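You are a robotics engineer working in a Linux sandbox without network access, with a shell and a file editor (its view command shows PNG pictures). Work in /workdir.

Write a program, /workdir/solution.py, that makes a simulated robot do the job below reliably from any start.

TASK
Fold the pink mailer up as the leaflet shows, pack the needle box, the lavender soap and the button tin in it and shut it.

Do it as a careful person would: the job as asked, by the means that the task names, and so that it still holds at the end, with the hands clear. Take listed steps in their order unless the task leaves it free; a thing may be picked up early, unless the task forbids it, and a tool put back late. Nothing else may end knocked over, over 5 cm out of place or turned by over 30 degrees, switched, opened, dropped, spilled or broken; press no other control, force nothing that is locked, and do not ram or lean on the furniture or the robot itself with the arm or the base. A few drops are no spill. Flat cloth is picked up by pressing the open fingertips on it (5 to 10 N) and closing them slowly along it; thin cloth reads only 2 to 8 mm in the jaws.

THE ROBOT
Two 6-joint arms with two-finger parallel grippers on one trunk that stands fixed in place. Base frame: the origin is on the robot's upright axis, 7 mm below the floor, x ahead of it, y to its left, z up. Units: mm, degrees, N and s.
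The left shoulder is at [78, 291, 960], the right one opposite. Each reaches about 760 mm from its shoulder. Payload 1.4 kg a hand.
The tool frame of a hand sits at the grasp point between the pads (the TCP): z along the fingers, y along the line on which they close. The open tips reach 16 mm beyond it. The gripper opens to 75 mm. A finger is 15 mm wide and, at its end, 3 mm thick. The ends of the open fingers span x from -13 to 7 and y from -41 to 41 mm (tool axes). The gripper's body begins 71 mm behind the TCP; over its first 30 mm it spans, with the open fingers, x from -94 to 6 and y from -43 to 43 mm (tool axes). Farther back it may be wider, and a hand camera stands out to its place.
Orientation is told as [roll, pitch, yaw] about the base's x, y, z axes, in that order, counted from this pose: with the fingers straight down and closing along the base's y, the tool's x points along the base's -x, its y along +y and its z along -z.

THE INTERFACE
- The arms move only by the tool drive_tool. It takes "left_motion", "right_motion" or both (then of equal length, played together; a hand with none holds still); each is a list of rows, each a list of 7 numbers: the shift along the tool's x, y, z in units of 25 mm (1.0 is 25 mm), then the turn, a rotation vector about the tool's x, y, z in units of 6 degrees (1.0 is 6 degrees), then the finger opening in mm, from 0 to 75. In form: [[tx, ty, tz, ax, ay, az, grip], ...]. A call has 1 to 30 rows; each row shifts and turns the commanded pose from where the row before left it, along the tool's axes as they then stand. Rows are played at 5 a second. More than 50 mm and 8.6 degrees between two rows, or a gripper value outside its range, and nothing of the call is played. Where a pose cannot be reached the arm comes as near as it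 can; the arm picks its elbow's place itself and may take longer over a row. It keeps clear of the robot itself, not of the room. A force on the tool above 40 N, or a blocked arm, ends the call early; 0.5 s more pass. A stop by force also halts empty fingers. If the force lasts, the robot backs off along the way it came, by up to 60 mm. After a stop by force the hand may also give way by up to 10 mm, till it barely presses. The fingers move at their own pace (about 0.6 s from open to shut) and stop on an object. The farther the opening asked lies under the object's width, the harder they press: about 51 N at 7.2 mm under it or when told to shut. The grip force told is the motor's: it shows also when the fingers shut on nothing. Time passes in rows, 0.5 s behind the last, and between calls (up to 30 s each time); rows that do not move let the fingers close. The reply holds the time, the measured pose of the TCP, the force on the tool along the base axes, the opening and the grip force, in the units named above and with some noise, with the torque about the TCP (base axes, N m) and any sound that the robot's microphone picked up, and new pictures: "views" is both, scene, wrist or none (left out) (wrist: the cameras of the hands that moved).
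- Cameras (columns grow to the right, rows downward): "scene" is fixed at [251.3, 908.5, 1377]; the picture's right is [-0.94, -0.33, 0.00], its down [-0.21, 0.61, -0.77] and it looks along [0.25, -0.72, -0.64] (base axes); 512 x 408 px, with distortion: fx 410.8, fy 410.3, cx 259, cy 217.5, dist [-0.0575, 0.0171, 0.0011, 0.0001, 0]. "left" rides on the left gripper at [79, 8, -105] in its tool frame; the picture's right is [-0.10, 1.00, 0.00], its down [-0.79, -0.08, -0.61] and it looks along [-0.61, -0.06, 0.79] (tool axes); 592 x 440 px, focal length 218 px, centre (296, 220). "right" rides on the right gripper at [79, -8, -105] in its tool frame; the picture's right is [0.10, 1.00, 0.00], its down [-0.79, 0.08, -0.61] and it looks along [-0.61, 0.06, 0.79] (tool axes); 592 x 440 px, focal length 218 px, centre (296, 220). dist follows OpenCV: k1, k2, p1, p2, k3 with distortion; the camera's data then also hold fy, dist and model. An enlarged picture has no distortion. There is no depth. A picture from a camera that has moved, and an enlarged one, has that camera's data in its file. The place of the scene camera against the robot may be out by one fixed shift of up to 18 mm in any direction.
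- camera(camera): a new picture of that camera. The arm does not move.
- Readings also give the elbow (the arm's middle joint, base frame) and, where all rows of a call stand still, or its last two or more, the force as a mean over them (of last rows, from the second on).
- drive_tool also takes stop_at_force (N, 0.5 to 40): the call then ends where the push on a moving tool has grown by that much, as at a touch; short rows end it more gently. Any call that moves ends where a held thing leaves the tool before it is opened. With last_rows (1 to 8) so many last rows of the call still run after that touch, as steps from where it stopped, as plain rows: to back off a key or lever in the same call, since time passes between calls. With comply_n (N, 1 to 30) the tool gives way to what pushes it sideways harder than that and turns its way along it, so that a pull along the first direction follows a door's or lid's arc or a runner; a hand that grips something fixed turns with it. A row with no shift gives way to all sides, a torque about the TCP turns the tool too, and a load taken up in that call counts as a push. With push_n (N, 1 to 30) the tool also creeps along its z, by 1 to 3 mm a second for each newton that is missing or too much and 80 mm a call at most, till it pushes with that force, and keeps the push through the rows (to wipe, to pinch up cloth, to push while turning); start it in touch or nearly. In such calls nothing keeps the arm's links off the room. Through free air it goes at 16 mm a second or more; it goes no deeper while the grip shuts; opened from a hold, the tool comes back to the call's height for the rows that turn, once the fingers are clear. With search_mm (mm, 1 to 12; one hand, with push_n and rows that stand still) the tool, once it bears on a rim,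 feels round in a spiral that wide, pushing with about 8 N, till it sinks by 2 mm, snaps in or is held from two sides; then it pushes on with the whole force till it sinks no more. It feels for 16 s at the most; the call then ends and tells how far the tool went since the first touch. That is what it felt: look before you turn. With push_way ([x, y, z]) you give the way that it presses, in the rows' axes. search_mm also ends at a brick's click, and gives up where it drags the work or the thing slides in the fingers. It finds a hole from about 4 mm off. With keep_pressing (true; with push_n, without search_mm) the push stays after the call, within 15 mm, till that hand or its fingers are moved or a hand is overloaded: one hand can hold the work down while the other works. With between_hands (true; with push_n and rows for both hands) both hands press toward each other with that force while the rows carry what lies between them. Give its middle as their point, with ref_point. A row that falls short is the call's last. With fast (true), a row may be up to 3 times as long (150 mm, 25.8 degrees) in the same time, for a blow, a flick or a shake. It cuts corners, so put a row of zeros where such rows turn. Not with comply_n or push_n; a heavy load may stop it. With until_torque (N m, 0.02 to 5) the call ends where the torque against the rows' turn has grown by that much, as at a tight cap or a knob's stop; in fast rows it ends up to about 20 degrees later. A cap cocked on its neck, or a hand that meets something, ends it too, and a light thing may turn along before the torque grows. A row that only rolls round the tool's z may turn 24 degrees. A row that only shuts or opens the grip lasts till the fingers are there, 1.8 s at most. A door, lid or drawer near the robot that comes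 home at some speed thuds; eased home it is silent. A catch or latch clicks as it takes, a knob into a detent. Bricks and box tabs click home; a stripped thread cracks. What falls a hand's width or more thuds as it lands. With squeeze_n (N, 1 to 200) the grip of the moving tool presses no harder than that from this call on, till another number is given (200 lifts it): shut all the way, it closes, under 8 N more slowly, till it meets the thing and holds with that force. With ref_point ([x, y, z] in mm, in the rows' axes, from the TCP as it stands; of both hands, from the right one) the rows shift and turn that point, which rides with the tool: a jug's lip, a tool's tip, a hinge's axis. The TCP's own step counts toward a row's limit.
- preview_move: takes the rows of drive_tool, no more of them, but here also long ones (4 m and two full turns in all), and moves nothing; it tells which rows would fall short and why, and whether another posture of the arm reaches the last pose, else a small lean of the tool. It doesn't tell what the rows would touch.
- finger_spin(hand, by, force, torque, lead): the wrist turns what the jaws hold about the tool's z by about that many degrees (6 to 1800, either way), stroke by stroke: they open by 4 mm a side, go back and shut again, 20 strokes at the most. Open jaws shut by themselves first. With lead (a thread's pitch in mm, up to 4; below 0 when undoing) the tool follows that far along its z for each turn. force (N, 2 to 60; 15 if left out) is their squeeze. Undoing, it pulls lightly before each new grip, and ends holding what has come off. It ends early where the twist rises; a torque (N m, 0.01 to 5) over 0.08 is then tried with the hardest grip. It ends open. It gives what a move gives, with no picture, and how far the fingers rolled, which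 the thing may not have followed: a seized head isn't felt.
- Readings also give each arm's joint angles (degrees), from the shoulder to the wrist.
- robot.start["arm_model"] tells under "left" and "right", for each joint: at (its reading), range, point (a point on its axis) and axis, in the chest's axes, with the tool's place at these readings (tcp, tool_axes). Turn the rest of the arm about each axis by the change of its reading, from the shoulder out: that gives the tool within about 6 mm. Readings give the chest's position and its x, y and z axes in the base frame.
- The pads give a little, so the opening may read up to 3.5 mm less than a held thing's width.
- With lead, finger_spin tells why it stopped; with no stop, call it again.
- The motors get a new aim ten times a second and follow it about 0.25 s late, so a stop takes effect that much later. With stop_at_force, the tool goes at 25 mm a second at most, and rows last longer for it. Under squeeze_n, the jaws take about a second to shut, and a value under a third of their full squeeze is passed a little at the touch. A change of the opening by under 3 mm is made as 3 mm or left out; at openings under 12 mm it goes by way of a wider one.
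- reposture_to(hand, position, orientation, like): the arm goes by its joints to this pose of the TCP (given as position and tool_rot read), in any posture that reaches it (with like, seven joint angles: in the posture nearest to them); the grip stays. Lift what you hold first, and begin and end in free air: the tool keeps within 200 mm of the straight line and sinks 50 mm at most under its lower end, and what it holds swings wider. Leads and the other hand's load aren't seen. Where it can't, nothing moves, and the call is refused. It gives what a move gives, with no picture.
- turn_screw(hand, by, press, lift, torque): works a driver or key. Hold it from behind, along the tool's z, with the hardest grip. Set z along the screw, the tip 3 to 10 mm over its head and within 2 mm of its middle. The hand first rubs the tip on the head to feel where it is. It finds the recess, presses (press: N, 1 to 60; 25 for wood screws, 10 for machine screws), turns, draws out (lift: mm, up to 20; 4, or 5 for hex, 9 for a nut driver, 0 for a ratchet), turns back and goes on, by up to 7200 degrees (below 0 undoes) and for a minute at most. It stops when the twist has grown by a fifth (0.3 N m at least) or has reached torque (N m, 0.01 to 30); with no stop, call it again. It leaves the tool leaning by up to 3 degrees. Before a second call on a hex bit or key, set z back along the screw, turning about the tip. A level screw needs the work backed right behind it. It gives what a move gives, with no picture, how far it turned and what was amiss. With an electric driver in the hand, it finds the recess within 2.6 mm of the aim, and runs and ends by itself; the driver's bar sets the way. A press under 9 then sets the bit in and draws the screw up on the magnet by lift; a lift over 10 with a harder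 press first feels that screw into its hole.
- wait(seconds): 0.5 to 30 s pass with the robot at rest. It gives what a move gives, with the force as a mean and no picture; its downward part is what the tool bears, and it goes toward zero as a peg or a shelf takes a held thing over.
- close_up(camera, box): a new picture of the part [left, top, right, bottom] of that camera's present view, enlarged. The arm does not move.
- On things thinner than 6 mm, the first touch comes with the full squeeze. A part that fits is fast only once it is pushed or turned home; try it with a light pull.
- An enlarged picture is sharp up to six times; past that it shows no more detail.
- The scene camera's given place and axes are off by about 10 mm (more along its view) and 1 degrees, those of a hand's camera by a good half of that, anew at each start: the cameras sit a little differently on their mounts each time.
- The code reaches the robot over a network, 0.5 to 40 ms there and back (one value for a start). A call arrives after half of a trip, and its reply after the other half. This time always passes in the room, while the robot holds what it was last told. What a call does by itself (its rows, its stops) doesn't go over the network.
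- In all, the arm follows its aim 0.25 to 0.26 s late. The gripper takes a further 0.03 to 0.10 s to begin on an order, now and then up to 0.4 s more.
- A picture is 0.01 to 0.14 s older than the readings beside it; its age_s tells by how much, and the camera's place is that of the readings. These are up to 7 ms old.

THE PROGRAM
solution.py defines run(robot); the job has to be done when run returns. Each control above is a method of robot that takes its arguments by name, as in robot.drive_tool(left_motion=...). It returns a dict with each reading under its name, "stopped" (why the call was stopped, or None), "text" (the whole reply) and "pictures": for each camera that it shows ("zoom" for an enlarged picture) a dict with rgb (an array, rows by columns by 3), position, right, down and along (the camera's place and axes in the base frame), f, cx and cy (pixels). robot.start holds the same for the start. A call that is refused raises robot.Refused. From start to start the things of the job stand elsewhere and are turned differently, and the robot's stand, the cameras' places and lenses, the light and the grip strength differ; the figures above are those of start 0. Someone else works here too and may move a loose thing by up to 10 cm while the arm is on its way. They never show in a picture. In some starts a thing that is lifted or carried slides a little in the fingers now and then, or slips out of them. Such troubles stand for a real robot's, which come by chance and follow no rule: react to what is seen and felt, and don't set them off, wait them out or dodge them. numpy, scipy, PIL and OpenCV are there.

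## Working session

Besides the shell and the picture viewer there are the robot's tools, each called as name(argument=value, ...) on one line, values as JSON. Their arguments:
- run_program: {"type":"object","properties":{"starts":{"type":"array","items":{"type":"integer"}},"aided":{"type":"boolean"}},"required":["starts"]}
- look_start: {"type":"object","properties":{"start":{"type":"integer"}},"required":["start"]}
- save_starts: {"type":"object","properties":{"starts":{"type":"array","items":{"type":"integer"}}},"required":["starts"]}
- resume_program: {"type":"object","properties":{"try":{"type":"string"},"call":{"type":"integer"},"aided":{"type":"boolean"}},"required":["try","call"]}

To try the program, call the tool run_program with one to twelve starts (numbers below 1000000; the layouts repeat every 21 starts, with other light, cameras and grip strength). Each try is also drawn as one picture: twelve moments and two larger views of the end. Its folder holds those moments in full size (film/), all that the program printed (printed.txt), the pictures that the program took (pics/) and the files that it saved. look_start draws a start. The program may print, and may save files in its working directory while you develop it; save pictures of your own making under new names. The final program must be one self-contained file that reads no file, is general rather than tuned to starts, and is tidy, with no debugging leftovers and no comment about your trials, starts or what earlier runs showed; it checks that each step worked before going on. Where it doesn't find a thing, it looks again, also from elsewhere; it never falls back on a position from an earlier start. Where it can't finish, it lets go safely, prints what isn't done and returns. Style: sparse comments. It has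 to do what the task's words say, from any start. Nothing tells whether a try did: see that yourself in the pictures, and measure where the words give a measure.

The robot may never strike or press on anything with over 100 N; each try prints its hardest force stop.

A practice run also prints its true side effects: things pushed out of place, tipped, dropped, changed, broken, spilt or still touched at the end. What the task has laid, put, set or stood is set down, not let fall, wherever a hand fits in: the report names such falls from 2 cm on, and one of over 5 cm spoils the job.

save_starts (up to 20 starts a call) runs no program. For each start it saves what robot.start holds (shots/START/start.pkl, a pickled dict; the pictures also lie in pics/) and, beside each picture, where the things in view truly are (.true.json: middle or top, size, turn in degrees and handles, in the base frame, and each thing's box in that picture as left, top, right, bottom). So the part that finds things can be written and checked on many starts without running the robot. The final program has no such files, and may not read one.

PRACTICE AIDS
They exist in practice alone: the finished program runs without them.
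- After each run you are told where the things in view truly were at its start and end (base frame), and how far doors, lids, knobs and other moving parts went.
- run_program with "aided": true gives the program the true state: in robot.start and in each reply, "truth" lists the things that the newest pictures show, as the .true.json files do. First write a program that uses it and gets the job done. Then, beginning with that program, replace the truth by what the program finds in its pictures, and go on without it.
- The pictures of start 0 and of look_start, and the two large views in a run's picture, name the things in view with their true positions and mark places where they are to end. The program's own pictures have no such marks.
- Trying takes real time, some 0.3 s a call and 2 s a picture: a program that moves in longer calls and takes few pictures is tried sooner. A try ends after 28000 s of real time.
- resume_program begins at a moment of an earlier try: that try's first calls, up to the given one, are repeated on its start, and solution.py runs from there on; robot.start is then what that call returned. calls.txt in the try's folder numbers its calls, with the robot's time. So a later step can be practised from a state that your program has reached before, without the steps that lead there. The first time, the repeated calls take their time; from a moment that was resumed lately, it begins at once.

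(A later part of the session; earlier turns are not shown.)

resume_program(try="041_start9", call=126, aided=true)

```text
start 9: the program ran to its end; ended at 377 s after 15 calls; force stops 0; side effects: swap box is still touched; picture: runs/043_start9/film.png
truly, at the start (base frame, mm): pink mailer middle [438.0, -27.0, 732.0], turned -31.0 degrees; needle box middle [362.0, -337.0, 746.0], turned 101.0 degrees; pink mailer inside top [440.0, -24.0, 733.0], turned -31.0 degrees; lavender soap middle [268.0, -349.0, 747.0], turned 92.0 degrees; button tin middle [457.0, -325.0, 747.0], turned 97.0 degrees; narrow cream board middle [362.0, -337.0, 734.0], turned 97.0 degrees; pink mailer left front ear middle [287.0, -43.0, 732.0], turned to -0.0 degrees (shut 90.0, open 0.0); pink mailer left wall top middle [288.0, 64.0, 732.0], turned to 0.0 degrees (shut 90.0, open 0.0); pink mailer left outer wall middle [322.0, 43.0, 732.0], turned to -0.0 degrees (shut 90.0, open 0.0); pink mailer left inner wall middle [255.0, 84.0, 732.0], turned to 0.0 degrees (shut 90.0, open 0.0); pink mailer front wall middle [389.0, -107.0, 732.0], turned to 0.0 degrees (shut 90.0, open 0.0); pink mailer left back ear middle [383.0, 113.0, 732.0], turned to 0.0 degrees (shut 90.0, open 0.0); pink mailer right front ear middle [493.0, -168.0, 732.0], turned to -0.0 degrees (shut 90.0, open 0.0); pink mailer back wall middle [486.0, 52.0, 732.0], turned to -0.0 degrees (shut 90.0, open 0.0); pink mailer left lid wing middle [436.0, 189.0, 732.0], turned to 0.0 degrees (shut 90.0, open 0.0); pink mailer right outer wall middle [553.0, -98.0, 732.0], turned to -0.0 degrees (shut 90.0, open 0.0)
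truly, at the end (base frame, mm): pink mailer middle [426.0, 29.0, 732.0], turned -94.0 degrees; needle box middle [332.0, -343.0, 746.0], turned 101.0 degrees; pink mailer inside top [430.0, 29.0, 733.0], turned -94.0 degrees; lavender soap middle [268.0, -349.0, 747.0], turned 92.0 degrees; button tin middle [457.0, -325.0, 747.0], turned 97.0 degrees; pink mailer front wall middle [364.0, 33.0, 768.0], turned to 80.4 degrees (shut 90.0, open 0.0); pink mailer left front ear middle [380.0, 152.0, 768.0], turned to 17.1 degrees (shut 90.0, open 0.0); pink mailer left outer wall middle [436.0, 163.0, 732.0], turned to 0.0 degrees (shut 90.0, open 0.0); pink mailer left back ear middle [488.0, 127.0, 774.0], turned to 71.8 degrees (shut 90.0, open 0.0); pink mailer right inner wall middle [411.0, -185.0, 732.0], turned to -0.3 degrees (shut 90.0, open 0.0); pink mailer right wall top middle [413.0, -146.0, 732.0], turned to -0.4 degrees (shut 90.0, open 0.0); pink mailer back wall middle [502.0, 23.0, 763.0], turned to 58.0 degrees (shut 90.0, open 0.0); pink mailer left wall top middle [439.0, 203.0, 732.0], turned to -0.4 degrees (shut 90.0, open 0.0); pink mailer right outer wall middle [416.0, -106.0, 732.0], turned to 0.5 degrees (shut 90.0, open 0.0); pink mailer right back ear middle [473.0, -76.0, 775.0], turned to 75.8 degrees (shut 90.0, open 0.0); pink mailer right front ear middle [381.0, -67.0, 771.0], turned to 81.1 degrees (shut 90.0, open 0.0)
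truly, parts that move: pink mailer left front ear turns from 90 (shut) to 0 (open) degrees: -0 at the start, -0.5 to 38.8 on the way, 17.1 at the end; pink mailer left wall top turns from 90 (shut) to 0 (open) degrees: 0 at the start, -0.4 to 0 on the way, -0.4 at the end; pink mailer left outer wall turns from 90 (shut) to 0 (open) degrees: -0 at the start, -0 to -0 on the way, 0 at the end; pink mailer left inner wall turns from 90 (shut) to 0 (open) degrees: 0 at the start, 0 to 0.4 on the way, 0.4 at the end; pink mailer front wall turns from 90 (shut) to 0 (open) degrees: 0 at the start, 0 to 92.4 on the way, 80.4 at the end; pink mailer left back ear turns from 90 (shut) to 0 (open) degrees: 0 at the start, -0.4 to 127.8 on the way, 71.8 at the end; pink mailer right front ear turns from 90 (shut) to 0 (open) degrees: -0 at the start, -0.5 to 143.4 on the way, 81.1 at the end; pink mailer back wall turns from 90 (shut) to 0 (open) degrees: -0 at the start, -0 to 74.5 on the way, 58 at the end
   plan ['-', 3] 4 (0, 'right', True)
5 down r [262.7  -4.6  -4.8] e [ 0.7 -4.6 -3.4] F [ 0.5 -1.2  6.6]  T [426, 29, 732] y-94 front=80 back=58 fe-=17 be-=72 fe+=81
[[-0. -1.  0.]
 [-1.  0. -0.]
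 [ 0. -0. -1.]]
6 in r [250.5  -1.7  -4.4] e [-3.5 -1.7  0.4] F [ 8.1 -4.4  8.5]  T [426, 29, 732] y-94 front=80 back=58 fe-=17 be-=72 fe+=81
7 2.0 r [250.9  -1.2   1. ] e [-3.1 -1.2 -0.8] F [ 4.5  0.4 -3.1]  T [426, 29, 732] y-94 front=80 back=58 fe-=17 be-=72 fe+=81 be+=76
8 10.0 r [249.8  -0.9  12.7] e [-3.  -0.9 -0.1] F [ 4.4 -0.5 -1.7]  T [426, 29, 732] y-94 front=80 back=58 fe-=17 be-=72 fe+=81 be+=76 o+=2 t+=4 i+=3
9 20.0 r [247.6  -1.1  23.5] e [-1.6 -1.1 -2.7] F [ 4.9 -0.3 -1.8]  T [426, 29, 732] y-94 front=80 back=58 fe-=17 be-=72 fe+=81 be+=76 o+=5 t+=5 i+=5
10 40.0 r [238.3  -0.9  45.4] e [ 2.9 -0.9 -4.8] F [ 3.6  0.8 -1.9]  T [426, 29, 732] y-94 front=80 back=58 fe-=17 be-=72 fe+=81 be+=76 o+=4 t+=12 i+=11
11 60.0 r [201.9   1.9  60.5] e [-12.3   1.9  -7.4] F [ 0.2  0.3 -2. ]  T [426, 29, 732] y-94 front=80 back=58 fe-=17 be-=72 fe+=81 be+=76
12 60.0 r [219.    3.7  82.9] e [-2.7  3.7  1. ] F [ 0.2  0.3 -2.6]  T [426, 29, 732] y-94 front=80 back=58 fe-=17 be-=72 fe+=81 be+=76
15  T [426, 29, 732] y-94 front=80 back=58 fe-=17 be-=72 fe+=81 be+=76
== state a call 141
```

```bash
cd /workdir
sed -i 's/(0, 2, 20, 40, 60)\]/(0, 2, 18, 36, 54, 72)]/; s/(side, 0)), 5)\]/(side, 0)), 9)]/' src/70_job.py
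cat > exp/e24.py <<'E'
def run(robot):
    rig,H,m=resume(robot,'043_start9/a')
    step(H,'start_side',1,dry={('top',1):12,('inner',1):12})
    if m['top',1]>3: step(H,'roll_side',1)
E
./build.sh exp/e24.py && time python3 exp/dry.py | grep -v ==
```

```text
   plan ['-', 7] 2 (0, 'right', False)
7 start_side1 
   plan [18, 3] 4 (0, 'right', True)
23 roll_side1 
dry ok, sim time 36
real	0m2.198s
user	0m3.418s
sys	0m0.146s
```

resume_program(try="043_start9", call=141, aided=true)

```text
start 9: the program ran to its end; ended at 386 s after 8 calls; force stops 0; side effects: swap box is still touched; picture: runs/044_start9/film.png
truly, at the start (base frame, mm): pink mailer middle [438.0, -27.0, 732.0], turned -31.0 degrees; needle box middle [362.0, -337.0, 746.0], turned 101.0 degrees; pink mailer inside top [440.0, -24.0, 733.0], turned -31.0 degrees; lavender soap middle [268.0, -349.0, 747.0], turned 92.0 degrees; button tin middle [457.0, -325.0, 747.0], turned 97.0 degrees; narrow cream board middle [362.0, -337.0, 734.0], turned 97.0 degrees; pink mailer left front ear middle [287.0, -43.0, 732.0], turned to -0.0 degrees (shut 90.0, open 0.0); pink mailer left wall top middle [288.0, 64.0, 732.0], turned to 0.0 degrees (shut 90.0, open 0.0); pink mailer left outer wall middle [322.0, 43.0, 732.0], turned to -0.0 degrees (shut 90.0, open 0.0); pink mailer left inner wall middle [255.0, 84.0, 732.0], turned to 0.0 degrees (shut 90.0, open 0.0); pink mailer front wall middle [389.0, -107.0, 732.0], turned to 0.0 degrees (shut 90.0, open 0.0); pink mailer left back ear middle [383.0, 113.0, 732.0], turned to 0.0 degrees (shut 90.0, open 0.0); pink mailer right front ear middle [493.0, -168.0, 732.0], turned to -0.0 degrees (shut 90.0, open 0.0);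 pink mailer back wall middle [486.0, 52.0, 732.0], turned to -0.0 degrees (shut 90.0, open 0.0); pink mailer left lid wing middle [436.0, 189.0, 732.0], turned to 0.0 degrees (shut 90.0, open 0.0); pink mailer right outer wall middle [553.0, -98.0, 732.0], turned to -0.0 degrees (shut 90.0, open 0.0)
truly, at the end (base frame, mm): pink mailer middle [426.0, 29.0, 732.0], turned -94.0 degrees; needle box middle [332.0, -343.0, 746.0], turned 101.0 degrees; pink mailer inside top [430.0, 29.0, 733.0], turned -94.0 degrees; lavender soap middle [268.0, -349.0, 747.0], turned 92.0 degrees; button tin middle [457.0, -325.0, 747.0], turned 97.0 degrees; pink mailer front wall middle [364.0, 34.0, 768.0], turned to 80.4 degrees (shut 90.0, open 0.0); pink mailer left front ear middle [380.0, 152.0, 768.0], turned to 17.1 degrees (shut 90.0, open 0.0); pink mailer left outer wall middle [436.0, 164.0, 732.0], turned to 0.0 degrees (shut 90.0, open 0.0); pink mailer right inner wall middle [411.0, -180.0, 750.0], turned to 29.4 degrees (shut 90.0, open 0.0); pink mailer left back ear middle [489.0, 128.0, 774.0], turned to 71.8 degrees (shut 90.0, open 0.0); pink mailer back wall middle [502.0, 23.0, 763.0], turned to 58.0 degrees (shut 90.0, open 0.0); pink mailer right wall top middle [414.0, -145.0, 732.0], turned to 0.6 degrees (shut 90.0, open 0.0); pink mailer left wall top middle [439.0, 203.0, 732.0], turned to -0.4 degrees (shut 90.0, open 0.0); pink mailer right outer wall middle [416.0, -106.0, 732.0], turned to 0.1 degrees (shut 90.0, open 0.0); pink mailer right back ear middle [473.0, -76.0, 775.0], turned to 75.8 degrees (shut 90.0, open 0.0); pink mailer right front ear middle [382.0, -67.0, 771.0], turned to 81.1 degrees (shut 90.0, open 0.0)
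truly, parts that move: pink mailer left front ear turns from 90 (shut) to 0 (open) degrees: -0 at the start, -0 to 17.1 on the way, 17.1 at the end; pink mailer left wall top turns from 90 (shut) to 0 (open) degrees: 0 at the start, -0.4 to 0 on the way, -0.4 at the end; pink mailer left outer wall turns from 90 (shut) to 0 (open) degrees: -0 at the start, -0 to -0 on the way, 0 at the end; pink mailer left inner wall turns from 90 (shut) to 0 (open) degrees: 0 at the start, 0 to 0.4 on the way, 0.4 at the end; pink mailer front wall turns from 90 (shut) to 0 (open) degrees: 0 at the start, 0 to 80.4 on the way, 80.4 at the end; pink mailer left back ear turns from 90 (shut) to 0 (open) degrees: 0 at the start, 0 to 79.9 on the way, 71.8 at the end; pink mailer right front ear turns from 90 (shut) to 0 (open) degrees: -0 at the start, -0 to 81.1 on the way, 81.1 at the end; pink mailer back wall turns from 90 (shut) to 0 (open) degrees: -0 at the start, -0 to 58 on the way, 58 at the end
   plan ['-', 7] 2 (0, 'right', False)
4 top r [199.9  -2.8  64.4] e [  1.3  -2.8 -11.1] F [ 5.9 -3.5  4.3]  T [426, 29, 732] y-94 front=80 back=58 fe-=17 be-=72 fe+=81 be+=76 t+=13 i+=62
8 start_side1 T [426, 29, 732] y-94 front=80 back=58 fe-=17 be-=72 fe+=81 be+=76 i+=29
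== state start_side1 call 149
```

```bash
cd /workdir
sed -i 's/np.maximum(now, (90, 22, 22))/np.maximum(now, (90, 8, 47))/; s/((60, 12, 50), (90, 25, 48)/((70, 15, 50), (95, 25, 48)/' src/70_job.py
cat > exp/e24.py <<'E'
def run(robot):
    rig,H,m=resume(robot,'044_start9/start_side1')
    step(H,'roll_side',1)
E
./build.sh exp/e24.py && time python3 exp/dry.py | grep -v ==
```

```text
   plan [12, 3] 3 (0, 'right', True)
16 roll_side1 
dry ok, sim time 26
real	0m2.145s
user	0m2.520s
sys	0m0.252s
```

resume_program(try="044_start9", call=149, aided=true)

```text
start 9: the program ran to its end; ended at 414 s after 24 calls; force stops 0; side effects: swap box is still touched; swap box right inner is still touched; picture: runs/045_start9/film.png
truly, at the start (base frame, mm): pink mailer middle [438.0, -27.0, 732.0], turned -31.0 degrees; needle box middle [362.0, -337.0, 746.0], turned 101.0 degrees; pink mailer inside top [440.0, -24.0, 733.0], turned -31.0 degrees; lavender soap middle [268.0, -349.0, 747.0], turned 92.0 degrees; button tin middle [457.0, -325.0, 747.0], turned 97.0 degrees; narrow cream board middle [362.0, -337.0, 734.0], turned 97.0 degrees; pink mailer left front ear middle [287.0, -43.0, 732.0], turned to -0.0 degrees (shut 90.0, open 0.0); pink mailer left wall top middle [288.0, 64.0, 732.0], turned to 0.0 degrees (shut 90.0, open 0.0); pink mailer left outer wall middle [322.0, 43.0, 732.0], turned to -0.0 degrees (shut 90.0, open 0.0); pink mailer left inner wall middle [255.0, 84.0, 732.0], turned to 0.0 degrees (shut 90.0, open 0.0); pink mailer front wall middle [389.0, -107.0, 732.0], turned to 0.0 degrees (shut 90.0, open 0.0); pink mailer left back ear middle [383.0, 113.0, 732.0], turned to 0.0 degrees (shut 90.0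, open 0.0); pink mailer right front ear middle [493.0, -168.0, 732.0], turned to -0.0 degrees (shut 90.0, open 0.0); pink mailer back wall middle [486.0, 52.0, 732.0], turned to -0.0 degrees (shut 90.0, open 0.0); pink mailer left lid wing middle [436.0, 189.0, 732.0], turned to 0.0 degrees (shut 90.0, open 0.0); pink mailer right outer wall middle [553.0, -98.0, 732.0], turned to -0.0 degrees (shut 90.0, open 0.0)
truly, at the end (base frame, mm): pink mailer middle [429.0, 23.0, 732.0], turned -95.0 degrees; pink mailer inside top [433.0, 23.0, 733.0], turned -95.0 degrees; lavender soap middle [268.0, -349.0, 747.0], turned 92.0 degrees; button tin middle [457.0, -325.0, 747.0], turned 97.0 degrees; pink mailer right inner wall middle [419.0, -90.0, 816.0], turned to 86.0 degrees (shut 90.0, open 0.0); pink mailer front wall middle [364.0, 28.0, 767.0], turned to 77.5 degrees (shut 90.0, open 0.0); pink mailer left front ear middle [382.0, 146.0, 768.0], turned to 17.1 degrees (shut 90.0, open 0.0); pink mailer right front ear middle [380.0, -72.0, 771.0], turned to 81.2 degrees (shut 90.0, open 0.0); pink mailer right wall top middle [416.0, -119.0, 794.0], turned to 7.7 degrees (shut 90.0, open 0.0); pink mailer left outer wall middle [440.0, 157.0, 732.0], turned to 0.1 degrees (shut 90.0, open 0.0); pink mailer left back ear middle [490.0, 121.0, 774.0], turned to 71.7 degrees (shut 90.0, open 0.0); pink mailer right outer wall middle [418.0, -96.0, 762.0], turned to 54.6 degrees (shut 90.0, open 0.0); pink mailer right back ear middle [472.0, -84.0, 774.0], turned to 72.6 degrees (shut 90.0, open 0.0); pink mailer back wall middle [503.0, 16.0, 764.0], turned to 60.2 degrees (shut 90.0, open 0.0); pink mailer left wall top middle [444.0, 197.0, 732.0], turned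 to -0.4 degrees (shut 90.0, open 0.0); pink mailer right lid wing middle [523.0, -100.0, 848.0], turned to -0.0 degrees (shut 90.0, open 0.0)
truly, parts that move: pink mailer left front ear turns from 90 (shut) to 0 (open) degrees: -0 at the start, -0 to 17.1 on the way, 17.1 at the end; pink mailer left wall top turns from 90 (shut) to 0 (open) degrees: 0 at the start, -0.4 to 0 on the way, -0.4 at the end; pink mailer left outer wall turns from 90 (shut) to 0 (open) degrees: -0 at the start, -0 to 0.1 on the way, 0.1 at the end; pink mailer left inner wall turns from 90 (shut) to 0 (open) degrees: 0 at the start, 0 to 0 on the way, 0 at the end; pink mailer front wall turns from 90 (shut) to 0 (open) degrees: 0 at the start, 0 to 80.4 on the way, 77.5 at the end; pink mailer left back ear turns from 90 (shut) to 0 (open) degrees: 0 at the start, 0 to 71.8 on the way, 71.7 at the end; pink mailer right front ear turns from 90 (shut) to 0 (open) degrees: -0 at the start, -0 to 94 on the way, 81.2 at the end; pink mailer back wall turns from 90 (shut) to 0 (open) degrees: -0 at the start, -0 to 62.6 on the way, 60.2 at the end
   plan [12, 3] 3 (0, 'right', True)
6 roll r [ 95.4  -8.  116. ] e [-2.1  0.  -1. ] F [ 3.5 -4.6  0.9]  T [426, 29, 732] y-94 front=80 back=58 fe-=17 be-=72 fe+=82 be+=76 o+=61 t+=13 i+=60
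8 roll r [ 57.   -7.8 106.5] e [-1.3  0.2 -0.7] F [ 2.5 -3.6  1.6]  T [426, 29, 732] y-94 front=79 back=58 fe-=17 be-=72 fe+=87 be+=83 o+=79 t+=13 i+=63
10 roll r [ 49.5  -6.9 102.1] e [-24.4   1.1  24.6] F [-0.4 -2.2  8. ] w64.5 T [426, 29, 732] y-94 front=78 back=57 fe-=17 be-=72 fe+=83 be+=85 o+=66 t+=13 i+=96
12 roll r [34.4 -6.5 92.6] e [-38.2   1.5  31.2] F [ 1.2 -5.5  6.8] w61.1 T [426, 29, 732] y-94 front=78 back=57 fe-=17 be-=72 fe+=86 be+=97 o+=76 t+=11 i+=96
14 roll r [26.3 -5.4 81.5] e [-49.6   2.6  33.7] F [ 1.  -5.3  8.2] w50.7 T [426, 29, 732] y-94 front=78 back=59 lid=16 fe-=17 be-=72 fe+=88 be+=108 o+=84 t+=11 i+=96
16 roll r [24.6 -4.1 71.5] e [-60.1   3.9  34.5] F [ 0.3 -5.3  8.5] w36.8 T [426, 29, 732] y-94 front=78 back=61 lid=16 fe-=17 be-=72 fe+=89 be+=116 o+=89 t+=10 i+=96
18 roll r [31.5 -2.6 65.4] e [-60.1   5.4  31.7] F [ 0.2 -4.7  7.5] w15.9 T [426, 29, 732] y-94 front=78 back=62 lid=16 fe-=17 be-=72 fe+=91 be+=118 o+=90 t+=10 i+=96
20 squeeze r [37.2 -1.6 62. ] e [-54.3   6.4  28.2] F [-0.1 -4.6  6.8]  T [426, 29, 732] y-94 front=78 back=63 lid=16 fe-=17 be-=72 fe+=94 be+=120 o+=91 t+=10 i+=96
24 roll_side1 T [429, 23, 732] y-95 front=78 back=60 fe-=17 be-=72 fe+=81 be+=73 o+=55 t+=8 i+=86
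== state roll_side1 call 173
```

```bash
cd /workdir
python3 - <<'E'
s=open('src/55_strokes.py').read()
old=s[s.index("def straddling"):s.index("def towing")]
new='''def straddling(shape, side, outside, gap, force):
    """A stroke's point with one fingertip on a side's inner wall and one by its outer wall, some way from the top."""
    near = shape.on(('outer', side), side * (171.4 - outside), -8, -CARD / 2 - gap)[0]
    far = shape.on(('inner', side), side * 219, -8, -CARD / 2)[0]
    return dict(at=(near + far) / 2, grip=min(np.linalg.norm(far - near), 75), options=pinching(far - near),
                touch=[(name, side) for name in ('outer', 'top', 'inner', 'front ear', 'back ear')],
                shape=shape, push=shape.way(-force * side, 0), step=8, rows=2)


'''
s=s.replace(old,new)
open('src/55_strokes.py','w').write(s)
s=open('src/70_job.py').read()
old=s[s.index("        rising = "):s.index("        _, arm, path = self.prepare([points]")]
new='''        rising = [shape(values) for values in np.linspace(now, np.maximum(now, (35, 10, 45)), 3)]
        points = shoving(rising, (creases[2], (side * 251, -8), (side, 0)), 1, reach=34)
        points += [straddling(shape(values), side, *more) for values, *more in (
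            ((55, 12, 56), 8, 25, 1), ((74, 12, 66), 18, 16, 1), ((90, 12, 74), 28, 0, 2), ((90, 22, 93), 34, 0, 2),
            ((90, 52, 93), 38, 0, 2), ((90, 78, 93), 40, 0, 2))]
'''
s=s.replace(old,new).replace("self.rig.move(arm, dict(grip=40, push=0 * Z, rows=4)","keep(self, 'squeezed')\n        self.rig.move(arm, dict(grip=40, push=0 * Z, rows=4)")
open('src/70_job.py','w').write(s)
s=open('exp/dbg.py').read()
s=s.replace('''+' '.join(f"{short(n)}={s.T[n]['now']:.0f}" for n in CREASES if n in s.T and s.T[n]['n']>=s.moved and abs(s.T[n]['now'])>=1)''','''+s.changes()
    def changes(s):
        old=s.__dict__.setdefault('old',{});out=[]
        for n in CREASES:
            if n in s.T and s.T[n]['n']>=s.moved and abs(s.T[n]['now']-old.get(n,0))>=1.5: old[n]=s.T[n]['now'];out.append(f"{short(n)}={old[n]:.0f}")
        return ' '.join(out)''')
open('exp/dbg.py','w').write(s)
E
./build.sh exp/e24.py && time python3 exp/dry.py | grep -v ==
```

```text
   plan [27, 4] 0 (0, 'right', False)
14 roll_side1 
dry ok, sim time 21
real	0m1.394s
user	0m1.975s
sys	0m0.152s
```

```bash
cd /workdir && ls && cat exp/e24.py && cat src/70_job.py
```

```text
__pycache__
build.sh
exp
mont.py
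pics
runs
shots
solution.py
src
start0
topv.py
v
def run(robot):
    rig,H,m=resume(robot,'044_start9/start_side1')
    step(H,'roll_side',1)
# ---------------------------------------------------------------- the job

FLOOR_SPOTS = [(0, 0), (45, 0), (-45, 0), (0, -35), (70, -35), (-70, -35)]


def angles(start, end, step=18):
    return np.linspace(start, end, int(abs(end - start) / step) + 2)


def lid_edges():
    return [(('wing', s), (s * 100, 229.4), (s * 0.34, 0.94)) for s in (-1, 1)]


class Job(Hands):
    def pry(self, strokes, spots):
        _, arm, path = self.prepare(strokes, spots, 26)
        self.follow(arm, path[:2] + [dict(push=-3 * Z, rows=2)])
        inward = unit(path[2]['push'] * [1, 1, 0])
        touching = vec(*(path[1]['at'] + 8 * inward)[:2], arm.tip[2])
        self.rig.move(arm, dict(at=touching, step=3), dict(push=path[2]['push'] + inward - 3 * Z, rows=3))
        self.rig.move(arm, *path[2:-1], dict(rows=5))
        self.note(arm, 'top')
        self.rig.move(arm, path[-1])

    def shove(self, strokes, spots, release, hold=14, extra=2.5):
        """Fold a crease as far as a stroke goes, dwell there and ease back by some of its points."""
        _, arm, path = self.prepare(strokes, spots, hold)
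        self.follow(arm, path + [dict(push=path[-1]['push'] + extra * unit(path[-1]['push']), rows=2), dict(rows=15)])
        self.note(arm, 'top')
        self.rig.move(arm, *[dict(point, push=0 * Z, step=20) for point in path[::-1][:release + 1]])

    def start_lid(self):
        shapes = [self.mailer.folded({'lid': angle}) for angle in (0, 1, 16, 32, 48)]
        self.pry([prying(shapes, ('tuck', (u, 307.5), (0, 1)), 8.5) for u in (-40, 40)], FLOOR_SPOTS)

    def start_front(self):
        shapes = [self.mailer] + [self.mailer.rolled(angle).folded({'back': 8}) for angle in angles(0, 55)]
        self.shove([shoving(shapes, edge, 1, step=20, reach=34) for edge in lid_edges()],
                   [(u, -108) for u in (30, -30, 70, -70)], 9, extra=0)

    def raise_back(self):
        shapes = [self.mailer.folded({'back': angle}) for angle in angles(self.mailer['back'], 90)]
        self.shove([shoving(shapes, edge, 1.4, step=20, reach=34) for edge in lid_edges()],
                   [(u, v) for v in (-20, 0) for u in (0, 60, -60)], 4, extra=0)

    def fold_back(self):
        shapes = [self.mailer.folded({'back': angle}) for angle in angles(self.mailer['back'], 140)]
        self.shove([shoving(shapes, edge, 1.4, step=20, reach=34) for edge in lid_edges()],
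                   [(s * u, v) for u, v in ((160, -10), (195, 0), (225, 0)) for s in (-1, 1)], 4, 25, 0.4)

    def fold_front(self):
        shapes = [self.mailer.folded({'front': angle}) for angle in angles(self.mailer['front'], 140)]
        self.shove([shoving(shapes, ('front', (u, -129.3), (0, -1)), 3.5) for u in (-35, 35)],
                   [(0, 18), (30, 18), (-30, 18), (60, 18), (-60, 18)], 4, 18)

    def fold_ear(self, wall, side, end=140):
        ear, v = (wall + ' ear', side), 1 if wall == 'back' else -1
        shapes = [self.mailer.folded({ear: angle}) for angle in angles(self.mailer[ear], end, 25)]
        self.shove([shoving(shapes, (ear, (side * 128, v * 123), (0, v)), 2, reach=25)],
                   [(-side * u, -15) for u in (50, 75, 20, 130)], 3, extra=1)

    def start_side(self, side):
        shapes = [self.mailer.folded({('top', side): angle}) for angle in (0, 2, 18, 36, 54, 72)]
        self.pry([prying(shapes, (('inner', side), (side * 251, 0), (side, 0)), 9)], [(side * u, -15) for u in (0, 50, -50)])

    def roll_side(self, side):
        creases = [(name, side) for name in ('outer', 'top', 'inner')]
        now = vec(*[self.mailer[crease] for crease in creases])

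        def shape(values):
            return self.mailer.folded(dict(zip(creases, values)))

        rising = [shape(values) for values in np.linspace(now, np.maximum(now, (35, 10, 45)), 3)]
        points = shoving(rising, (creases[2], (side * 251, -8), (side, 0)), 1, reach=34)
        points += [straddling(shape(values), side, *more) for values, *more in (
            ((55, 12, 56), 8, 25, 1), ((74, 12, 66), 18, 16, 1), ((90, 12, 74), 28, 0, 2), ((90, 22, 93), 34, 0, 2),
            ((90, 52, 93), 38, 0, 2), ((90, 78, 93), 40, 0, 2))]
        _, arm, path = self.prepare([points], [(-side * u, -15) for u in (50, 70, 30)])
        self.follow(arm, path[:-7])
        for point in path[-7:]:
            self.rig.move(arm, point)
            self.note(arm, 'roll')
        self.rig.move(arm, dict(grip=0, rows=8), squeeze_n=25)
        self.note(arm, 'squeeze')
        keep(self, 'squeezed')
        self.rig.move(arm, dict(grip=40, push=0 * Z, rows=4), dict(at=arm.aim[0] - 60 * arm.aim[1][:, 2], step=15))

    def tow(self, *pose):
        shapes = [self.mailer.moved(*each) for each in np.linspace(self.mailer.pose, pose, 5)]
        self.follow(*self.choose([towing(shapes, u) for u in (-30, 30)]), squeeze_n=20)
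```

```bash
cd /workdir && cat src/55_strokes.py src/60_work.py exp/dbg.py
```

```text
# ---------------------------------------------------------------- strokes

def thickness(tools, ways, length=13):
    """How far the end of the shut fingers stands out one way, for each attitude."""
    end = HAND[HAND[:, 2] >= -length]
    return (np.einsum('...ij,...i->...j', tools, ways) @ end[:, :3].T + end[:, 3]).max(-1, keepdims=True)


def beyond(values, limit, scale):
    return (np.maximum(values - limit, 0) / scale) ** 2


def rim(shape, edge):
    """A point on a panel's edge, the way out of the panel there and the way in which the panel folds."""
    panel, point, outward = edge
    place, axes = shape.on(panel, *point)
    return place, axes @ unit(vec(*outward, 0)), axes[:, 2]


def behind(shape, edge, force=0, gap=0, reach=13, **more):
    """A stroke's point with the fingertips behind a panel, bearing on its edge or just inside of it."""
    place, outward, normal = rim(shape, edge)

    def slope(tools):
        return np.maximum(np.degrees(np.arctan2(-tools[..., 2] @ normal, -tools[..., 2] @ outward)), 0)

    def at(tools):
        angle = slope(tools)[..., None]
        face, back = cos(angle) * normal - sin(angle) * outward, cos(angle) * outward + sin(angle) * normal
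        tip = place - back * reach - face * (thickness(tools, face, reach) + CARD / 2 + gap)
        sunk = np.maximum(shape.table + 1 + thickness(tools, -Z) - tip[..., 2:], 0)
        return tip + back * sunk / np.maximum(back[..., 2:], 0.3)

    point = dict(at=at, wish=lambda tools: beyond(slope(tools), 45, 10), shape=shape, step=10)
    if not gap:
        point.update(push=force * normal, touch=[edge[0], PANELS[edge[0]][0]])
    return dict(point, **more)


def shoving(shapes, edge, force, **more):
    """A stroke that pushes a panel on through some shapes."""
    return [behind(shapes[0], edge, gap=12, **more)] + [
        behind(shape, edge, force * min(i, 1), **more) for i, shape in enumerate(shapes)]


def prying(shapes, edge, force):
    """A stroke that presses the fingers' flat side against the edge of a flat panel and so lifts it."""
    level = rim(shapes[0], edge)[1]
    options = np.array([attitude(-Z, np.cross(Z, level * side)) @ spin(Y, lean)
                        for side in (-1, 1) for lean in range(-30, 31, 5)])

    def point(shape, out, up, **more):
        place, outward, _ = rim(shape, edge)
        return dict(at=lambda tools: place + 3 * level + out * outward + (up + 7 * abs(tools[..., 2:, 0])) * Z,
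                    shape=shape, options=options, wish=lambda tools: (tools[..., 2, 0] / 0.25) ** 2,
                    steady=100, step=12, **more)

    lifting = [point(shape, 0, -1, push=-force * rim(shape, edge)[1], touch=[edge[0]]) for shape in shapes[1:]]
    return [point(shapes[0], 14, 22), point(shapes[0], 8, -CARD / 2), *lifting, point(shapes[-1], 15, 0, push=0 * Z)]


def straddling(shape, side, outside, gap, force):
    """A stroke's point with one fingertip on a side's inner wall and one by its outer wall, some way from the top."""
    near = shape.on(('outer', side), side * (171.4 - outside), -8, -CARD / 2 - gap)[0]
    far = shape.on(('inner', side), side * 219, -8, -CARD / 2)[0]
    return dict(at=(near + far) / 2, grip=min(np.linalg.norm(far - near), 75), options=pinching(far - near),
                touch=[(name, side) for name in ('outer', 'top', 'inner', 'front ear', 'back ear')],
                shape=shape, push=shape.way(-force * side, 0), step=8, rows=2)


def towing(shapes, u):
    """A stroke that takes the box by its front wall and slides it through some poses."""
    def point(shape, up, **more):
        place, axes = shape.on('front', u, -105 - up)
        return dict(at=place, shape=shape, options=pinching(axes[:, 2]), steady=900, touch=['front'], step=15,
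                    wish=lambda tools: (angle_to(tools[..., 2], axes[:, 1]) / 25) ** 2, **more)

    return [point(shapes[0], 45, grip=40), point(shapes[0], 0), point(shapes[0], 0, grip=0, rows=7)] + [
        point(shape, 0, turned=shape.axes @ last.axes.T) for last, shape in zip(shapes, shapes[1:])] + [
        point(shapes[-1], 0, rows=2), point(shapes[-1], 0, grip=40, rows=4), point(shapes[-1], 45)]


# ---------------------------------------------------------------- working with both hands

def upright(axes):
    return (angle_to(axes[..., 2], -Z) / 22) ** 2 + (axes[..., 2, 1] / 0.3) ** 2


class Hands:
    """Strokes by one hand while the other holds the mailer down."""

    def __init__(self, rig, mailer):
        self.rig, self.mailer = rig, mailer
        self.planner = Planner(rig, mailer.table)
        self.holder = None

    def travel(self, arm, q, grip=None):
        return self.planner.route(arm, q, self.mailer, grip)

    def park(self, arm):
        if arm is self.holder:
            self.let_go()
        if span(solve(arm.side, *arm.aim)[0], PARKED[arm.side]) > 8:
            self.rig.move(arm, *self.travel(arm, PARKED[arm.side]))

    def let_go(self):
        if self.holder:
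            arm, self.holder = self.holder, None
            tip, axes = arm.aim
            self.rig.move(arm, dict(push=0 * Z, rows=2), dict(at=tip + 10 * Z - 12 * axes[:, 2]))

    def best_hold(self, arm, holds, shapes, others, limit):
        best = np.inf, None
        for rank, hold in enumerate(holds):
            cost, path = self.planner.stroke(arm, [dict(hold, later=shapes)], others, min(limit, best[0]) - rank)
            if path:
                best = cost + rank, path
        return best

    def share(self, strokes, holds):
        """Choose one of some strokes, the hand for it and one of some holds for the other hand."""
        stroke, best = self.planner.stroke, (90,)
        alone = [(*stroke(arm, points), number, arm) for number, points in enumerate(strokes) for arm in self.rig.arms]
        for least, path, number, arm in sorted(alone, key=lambda plan: plan[0]):
            points, other = strokes[number], self.rig.other(arm)
            shapes = [point['shape'] for point in points[::-2]]
            if other is self.holder and min(np.linalg.norm(hold['at'] - other.aim[0]) for hold in holds) < 25:
                lack = self.planner.crowding(other, solve(other.side, *other.aim)[0][None], 0, shapes, [])[0]
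                more = max(lack, 0) ** 2 / 2 - 5
                if least + more < best[0]:
                    cost, beside = stroke(arm, points, self.planner.body(other), best[0] - more)
                    best = (cost + more, number, arm, beside, None) if beside else best
            if least + 3 < best[0]:
                more, hold = self.best_hold(other, holds, shapes, sweep(arm, path), best[0] - least)
                best = (least + more, number, arm, path, hold) if hold else best
            if least + 15 < best[0]:
                tips = [np.tile(point['at'], (len(BALL_RADIUS), 1)) for point in path[::-2]]
                more, hold = self.best_hold(other, holds, shapes, tips, best[0] - least)
                if hold:
                    cost, beside = stroke(arm, points, sweep(other, hold), best[0] - more)
                    best = (cost + more, number, arm, beside, hold) if beside else best
        print('   plan', [round(p[0]) if p[1] else '-' for p in alone], round(best[0]), best[1:] and (best[1], best[2].side, bool(best[4])))  # DEBUG
        if len(best) == 1:
            raise Trouble('the hands do not reach')
        return best[1:]

    def prepare(self, strokes, spots, force=14):
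        """Set the holding hand down for one of some strokes; returns its number, the free hand and its path."""
        number, arm, path, hold = self.share(strokes, [
            dict(at=self.mailer.at(*spot, CARD / 2), push=-force * Z, shape=self.mailer, wish=upright) for spot in spots])
        if hold:
            self.let_go()
            other, (point,) = self.rig.other(arm), hold
            if jostling(np.array(sweep(other, hold)), self.planner.body(arm)).max() > -10:
                self.park(arm)
            above = solve(other.side, point['at'] + 18 * Z, point['axes'])[0]
            self.rig.move(other, *self.travel(other, above, 0), dict(at=point['at'], step=5),
                          dict(push=point['push'], rows=3))
            self.holder = other
        return number, arm, path

    def follow(self, arm, path, **options):
        self.rig.move(arm, *self.travel(arm, path[0]['q'], path[0].get('grip', 0)), *path, **options)

    def choose(self, strokes):
        """Choose one of some strokes and the hand for it, and get the other hand out of the way."""
        self.let_go()
        _, path, arm = min(((*self.planner.stroke(arm, points), arm) for points in strokes for arm in self.rig.arms),
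                           key=lambda plan: plan[0])
        if not path:
            raise Trouble('the hands do not reach')
        if jostling(np.array(sweep(arm, path)), self.planner.body(self.rig.other(arm))).max() > -10:
            self.park(self.rig.other(arm))
        return arm, path


import pickle, os, time
np.set_printoptions(precision=1,suppress=True,linewidth=200)
TRUE={'front wall':'front','back wall':'back','lid':'lid','tuck flap':'tuck'}
for _n,_s in(('left',-1),('right',1)):
    for _a,_b in(('front ear','front ear'),('back ear','back ear'),('lid wing','wing'),('outer wall','outer'),('wall top','top'),('inner wall','inner')): TRUE[_n+' '+_a]=(_b,_s)
def short(n): return n if isinstance(n,str) else ''.join(w[0] for w in n[0].split())+'-+'[n[1]>0]
def fmt(m): return f'{m.state[:3]} y{m.yaw:.1f} '+' '.join(f'{short(n)}={m[n]:.0f}' for n in CREASES if abs(m[n])>=1)
class Spy:
    def __init__(s,robot):
        s.robot=robot;s.start=robot.start;s.Refused=robot.Refused;s.n=0;s.T={};s.moved=0;s.note(robot.start)
    def note(s,r):
        for t in r.get('truth') or []: t['n']=s.n;s.T[TRUE.get(t['name'].replace('pink mailer ',''),t['name'])]=t
        for l in r['text'].split('\n'):
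            if 'sound' in l or 'heard' in l: print('   ##',s.n,l)
        if r.get('stopped'): print('   ## STOP',s.n,r['stopped'])
    def __getattr__(s,k):
        def f(**kw):
            r=getattr(s.robot,k)(**kw);s.n+=1
            if k=='drive_tool': s.moved=s.n
            s.note(r);return r
        return f
    def true(s):
        m=s.T.get('pink mailer')
        if not m: return ''
        return 'T '+(f"{[int(c) for c in m['centre']]} y{m['yaw']:.0f} "+(f"t{m['tilt']} " if m['tilt'] else '') if m['n']>=s.moved else '')+s.changes()
    def changes(s):
        old=s.__dict__.setdefault('old',{});out=[]
        for n in CREASES:
            if n in s.T and s.T[n]['n']>=s.moved and abs(s.T[n]['now']-old.get(n,0))>=1.5: old[n]=s.T[n]['now'];out.append(f"{short(n)}={old[n]:.0f}")
        return ' '.join(out)
    def mailer(s):
        m=s.T['pink mailer'];return Mailer([*m['centre'],m['yaw'],0]+[s.T[n]['now'] if n in s.T else 0 for n in CREASES])
def overlay(view,m,name=None,reach=6):
    im=np.ascontiguousarray(view.rgb[...,::-1]).copy()
    tu,sh=m.placements();P=sh[EDGE_PANEL]+np.einsum('nij,nj->ni',tu[EDGE_PANEL],EDGE_POINT)
    vis=(m.cast(view.eye,P-view.eye).min(0)>.985)&((P-view.eye)@view.axes[:,2]>10)
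    for p in view.project(P[vis]):
        if abs(p).max()<3000: cv2.circle(im,(int(round(p[0])),int(round(p[1]))),1,(255,0,0),-1)
    for p in match_edges(view,m,reach)[2]: im[int(round(p[1]))%im.shape[0],int(round(p[0]))%im.shape[1]]=(0,255,0)
    if name: cv2.imwrite(name,im)
    return im
def save_state(rig,name,**more):
    n=rig.robot.n+getattr(rig,'n0',0)
    pickle.dump(dict(arms=[dict(a.__dict__) for a in rig.arms],scene=rig.scene_mount,n=n,more=more),open(name+'.state','wb'));print('== state',name,'call',n)
def load_state(rig,path):
    d=pickle.load(open(path,'rb'));rig.scene_mount=d['scene'];rig.n0=d['n']
    for a,s in zip(rig.arms,d['arms']): a.__dict__.update(s)
    return d['more']
def save_views(views,name):
    pickle.dump([{**{k:x for k,x in v.__dict__.items() if k not in('rig','tones')},'arm':v.arm and v.arm.side,'postures':{a.side:q for a,q in v.postures.items()}} for v in views],open(name,'wb'))
def load_views(rig,name):
    out=[]
    for d in pickle.load(open(name,'rb')):
        v=View(dict(rgb=d['rgb'],f=1,cx=0,cy=0,right=X,down=Y,along=Z,position=Z),rig);v.__dict__.update(d)
        v.arm=d['arm'] and getattr(rig,d['arm']);v.postures={getattr(rig,s):q for s,q in d['postures'].items()};v.place();out.append(v)
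    return out
def show(rig,arm,m,tag=''):
    print(rig.robot.n,tag,arm.side[0],m.local(arm.tip),'e',(arm.tip-arm.aim[0])@m.axes,'F',arm.felt@m.axes,f'w{arm.width:.1f}' if arm.width>.3 else '',rig.robot.true())
DRY=False
def resume(robot,path):
    rig=Rig(Spy(robot));more=load_state(rig,'/workdir/runs/'+path+'.state');H=globals().get('Job',Hands)(rig,Mailer(more['m'] if len(more['m'])==21 else more['m'][[0,1,2,5,4,*range(6,22)]]))
    if more.get('holder'): H.holder=getattr(rig,more['holder'])
    H.bias=more.get('bias',vec(4.7,-4.6,-1.8))
    H.twist=more.get('twist',-1.6 if 'start9' in path else 0)
    if path.startswith('008'):
        for a in rig.arms: a.lag=TYPICAL_LAG.copy();a.sag*=0
    return rig,H,H.mailer
def keep(H,name): save_state(H.rig,name,m=H.mailer.state,holder=H.holder and H.holder.side,bias=H.bias,twist=H.twist)
def peek(H,tag='',arm=None,adopt=True):
    S=H.rig.robot;[H.rig.view(a) for a in (None,*H.rig.arms)];print(S.n,tag,S.true())
    if DRY or not adopt: return
    t=S.T.get('pink mailer')
    if t and t['n']>=S.moved: H.mailer.state[:2]=t['centre'][:2]+H.bias[:2];H.mailer.state[3]=t['yaw']+H.twist
    for n in CREASES:
        if n in S.T and S.T[n]['n']>=S.moved: H.mailer[n]=S.T[n]['now']
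def _note(H,arm,tag):
    if not DRY: H.rig.view(arm if tag[0]=='.' else None)
    show(H.rig,arm,H.mailer,tag)
Hands.note=_note
def fresh(robot):
    rig=Rig(Spy(robot));m,views=survey(rig);H=Job(rig,m);rig.view();H.bias=m.centre-rig.robot.T['pink mailer']['centre'];H.twist=wrap(m.yaw-rig.robot.T['pink mailer']['yaw']);print('bias',H.bias,round(H.twist,1),fmt(m));keep(H,'cal');save_views(views,'views.pkl');return rig,H,m
def step(H,f,*a,dry={}):
    name=f+''.join(str(x)[0] for x in a);getattr(H,f)(*a);peek(H,name);keep(H,name)
    if DRY:
        for k,v in dry.items(): H.mailer[k]=v
```

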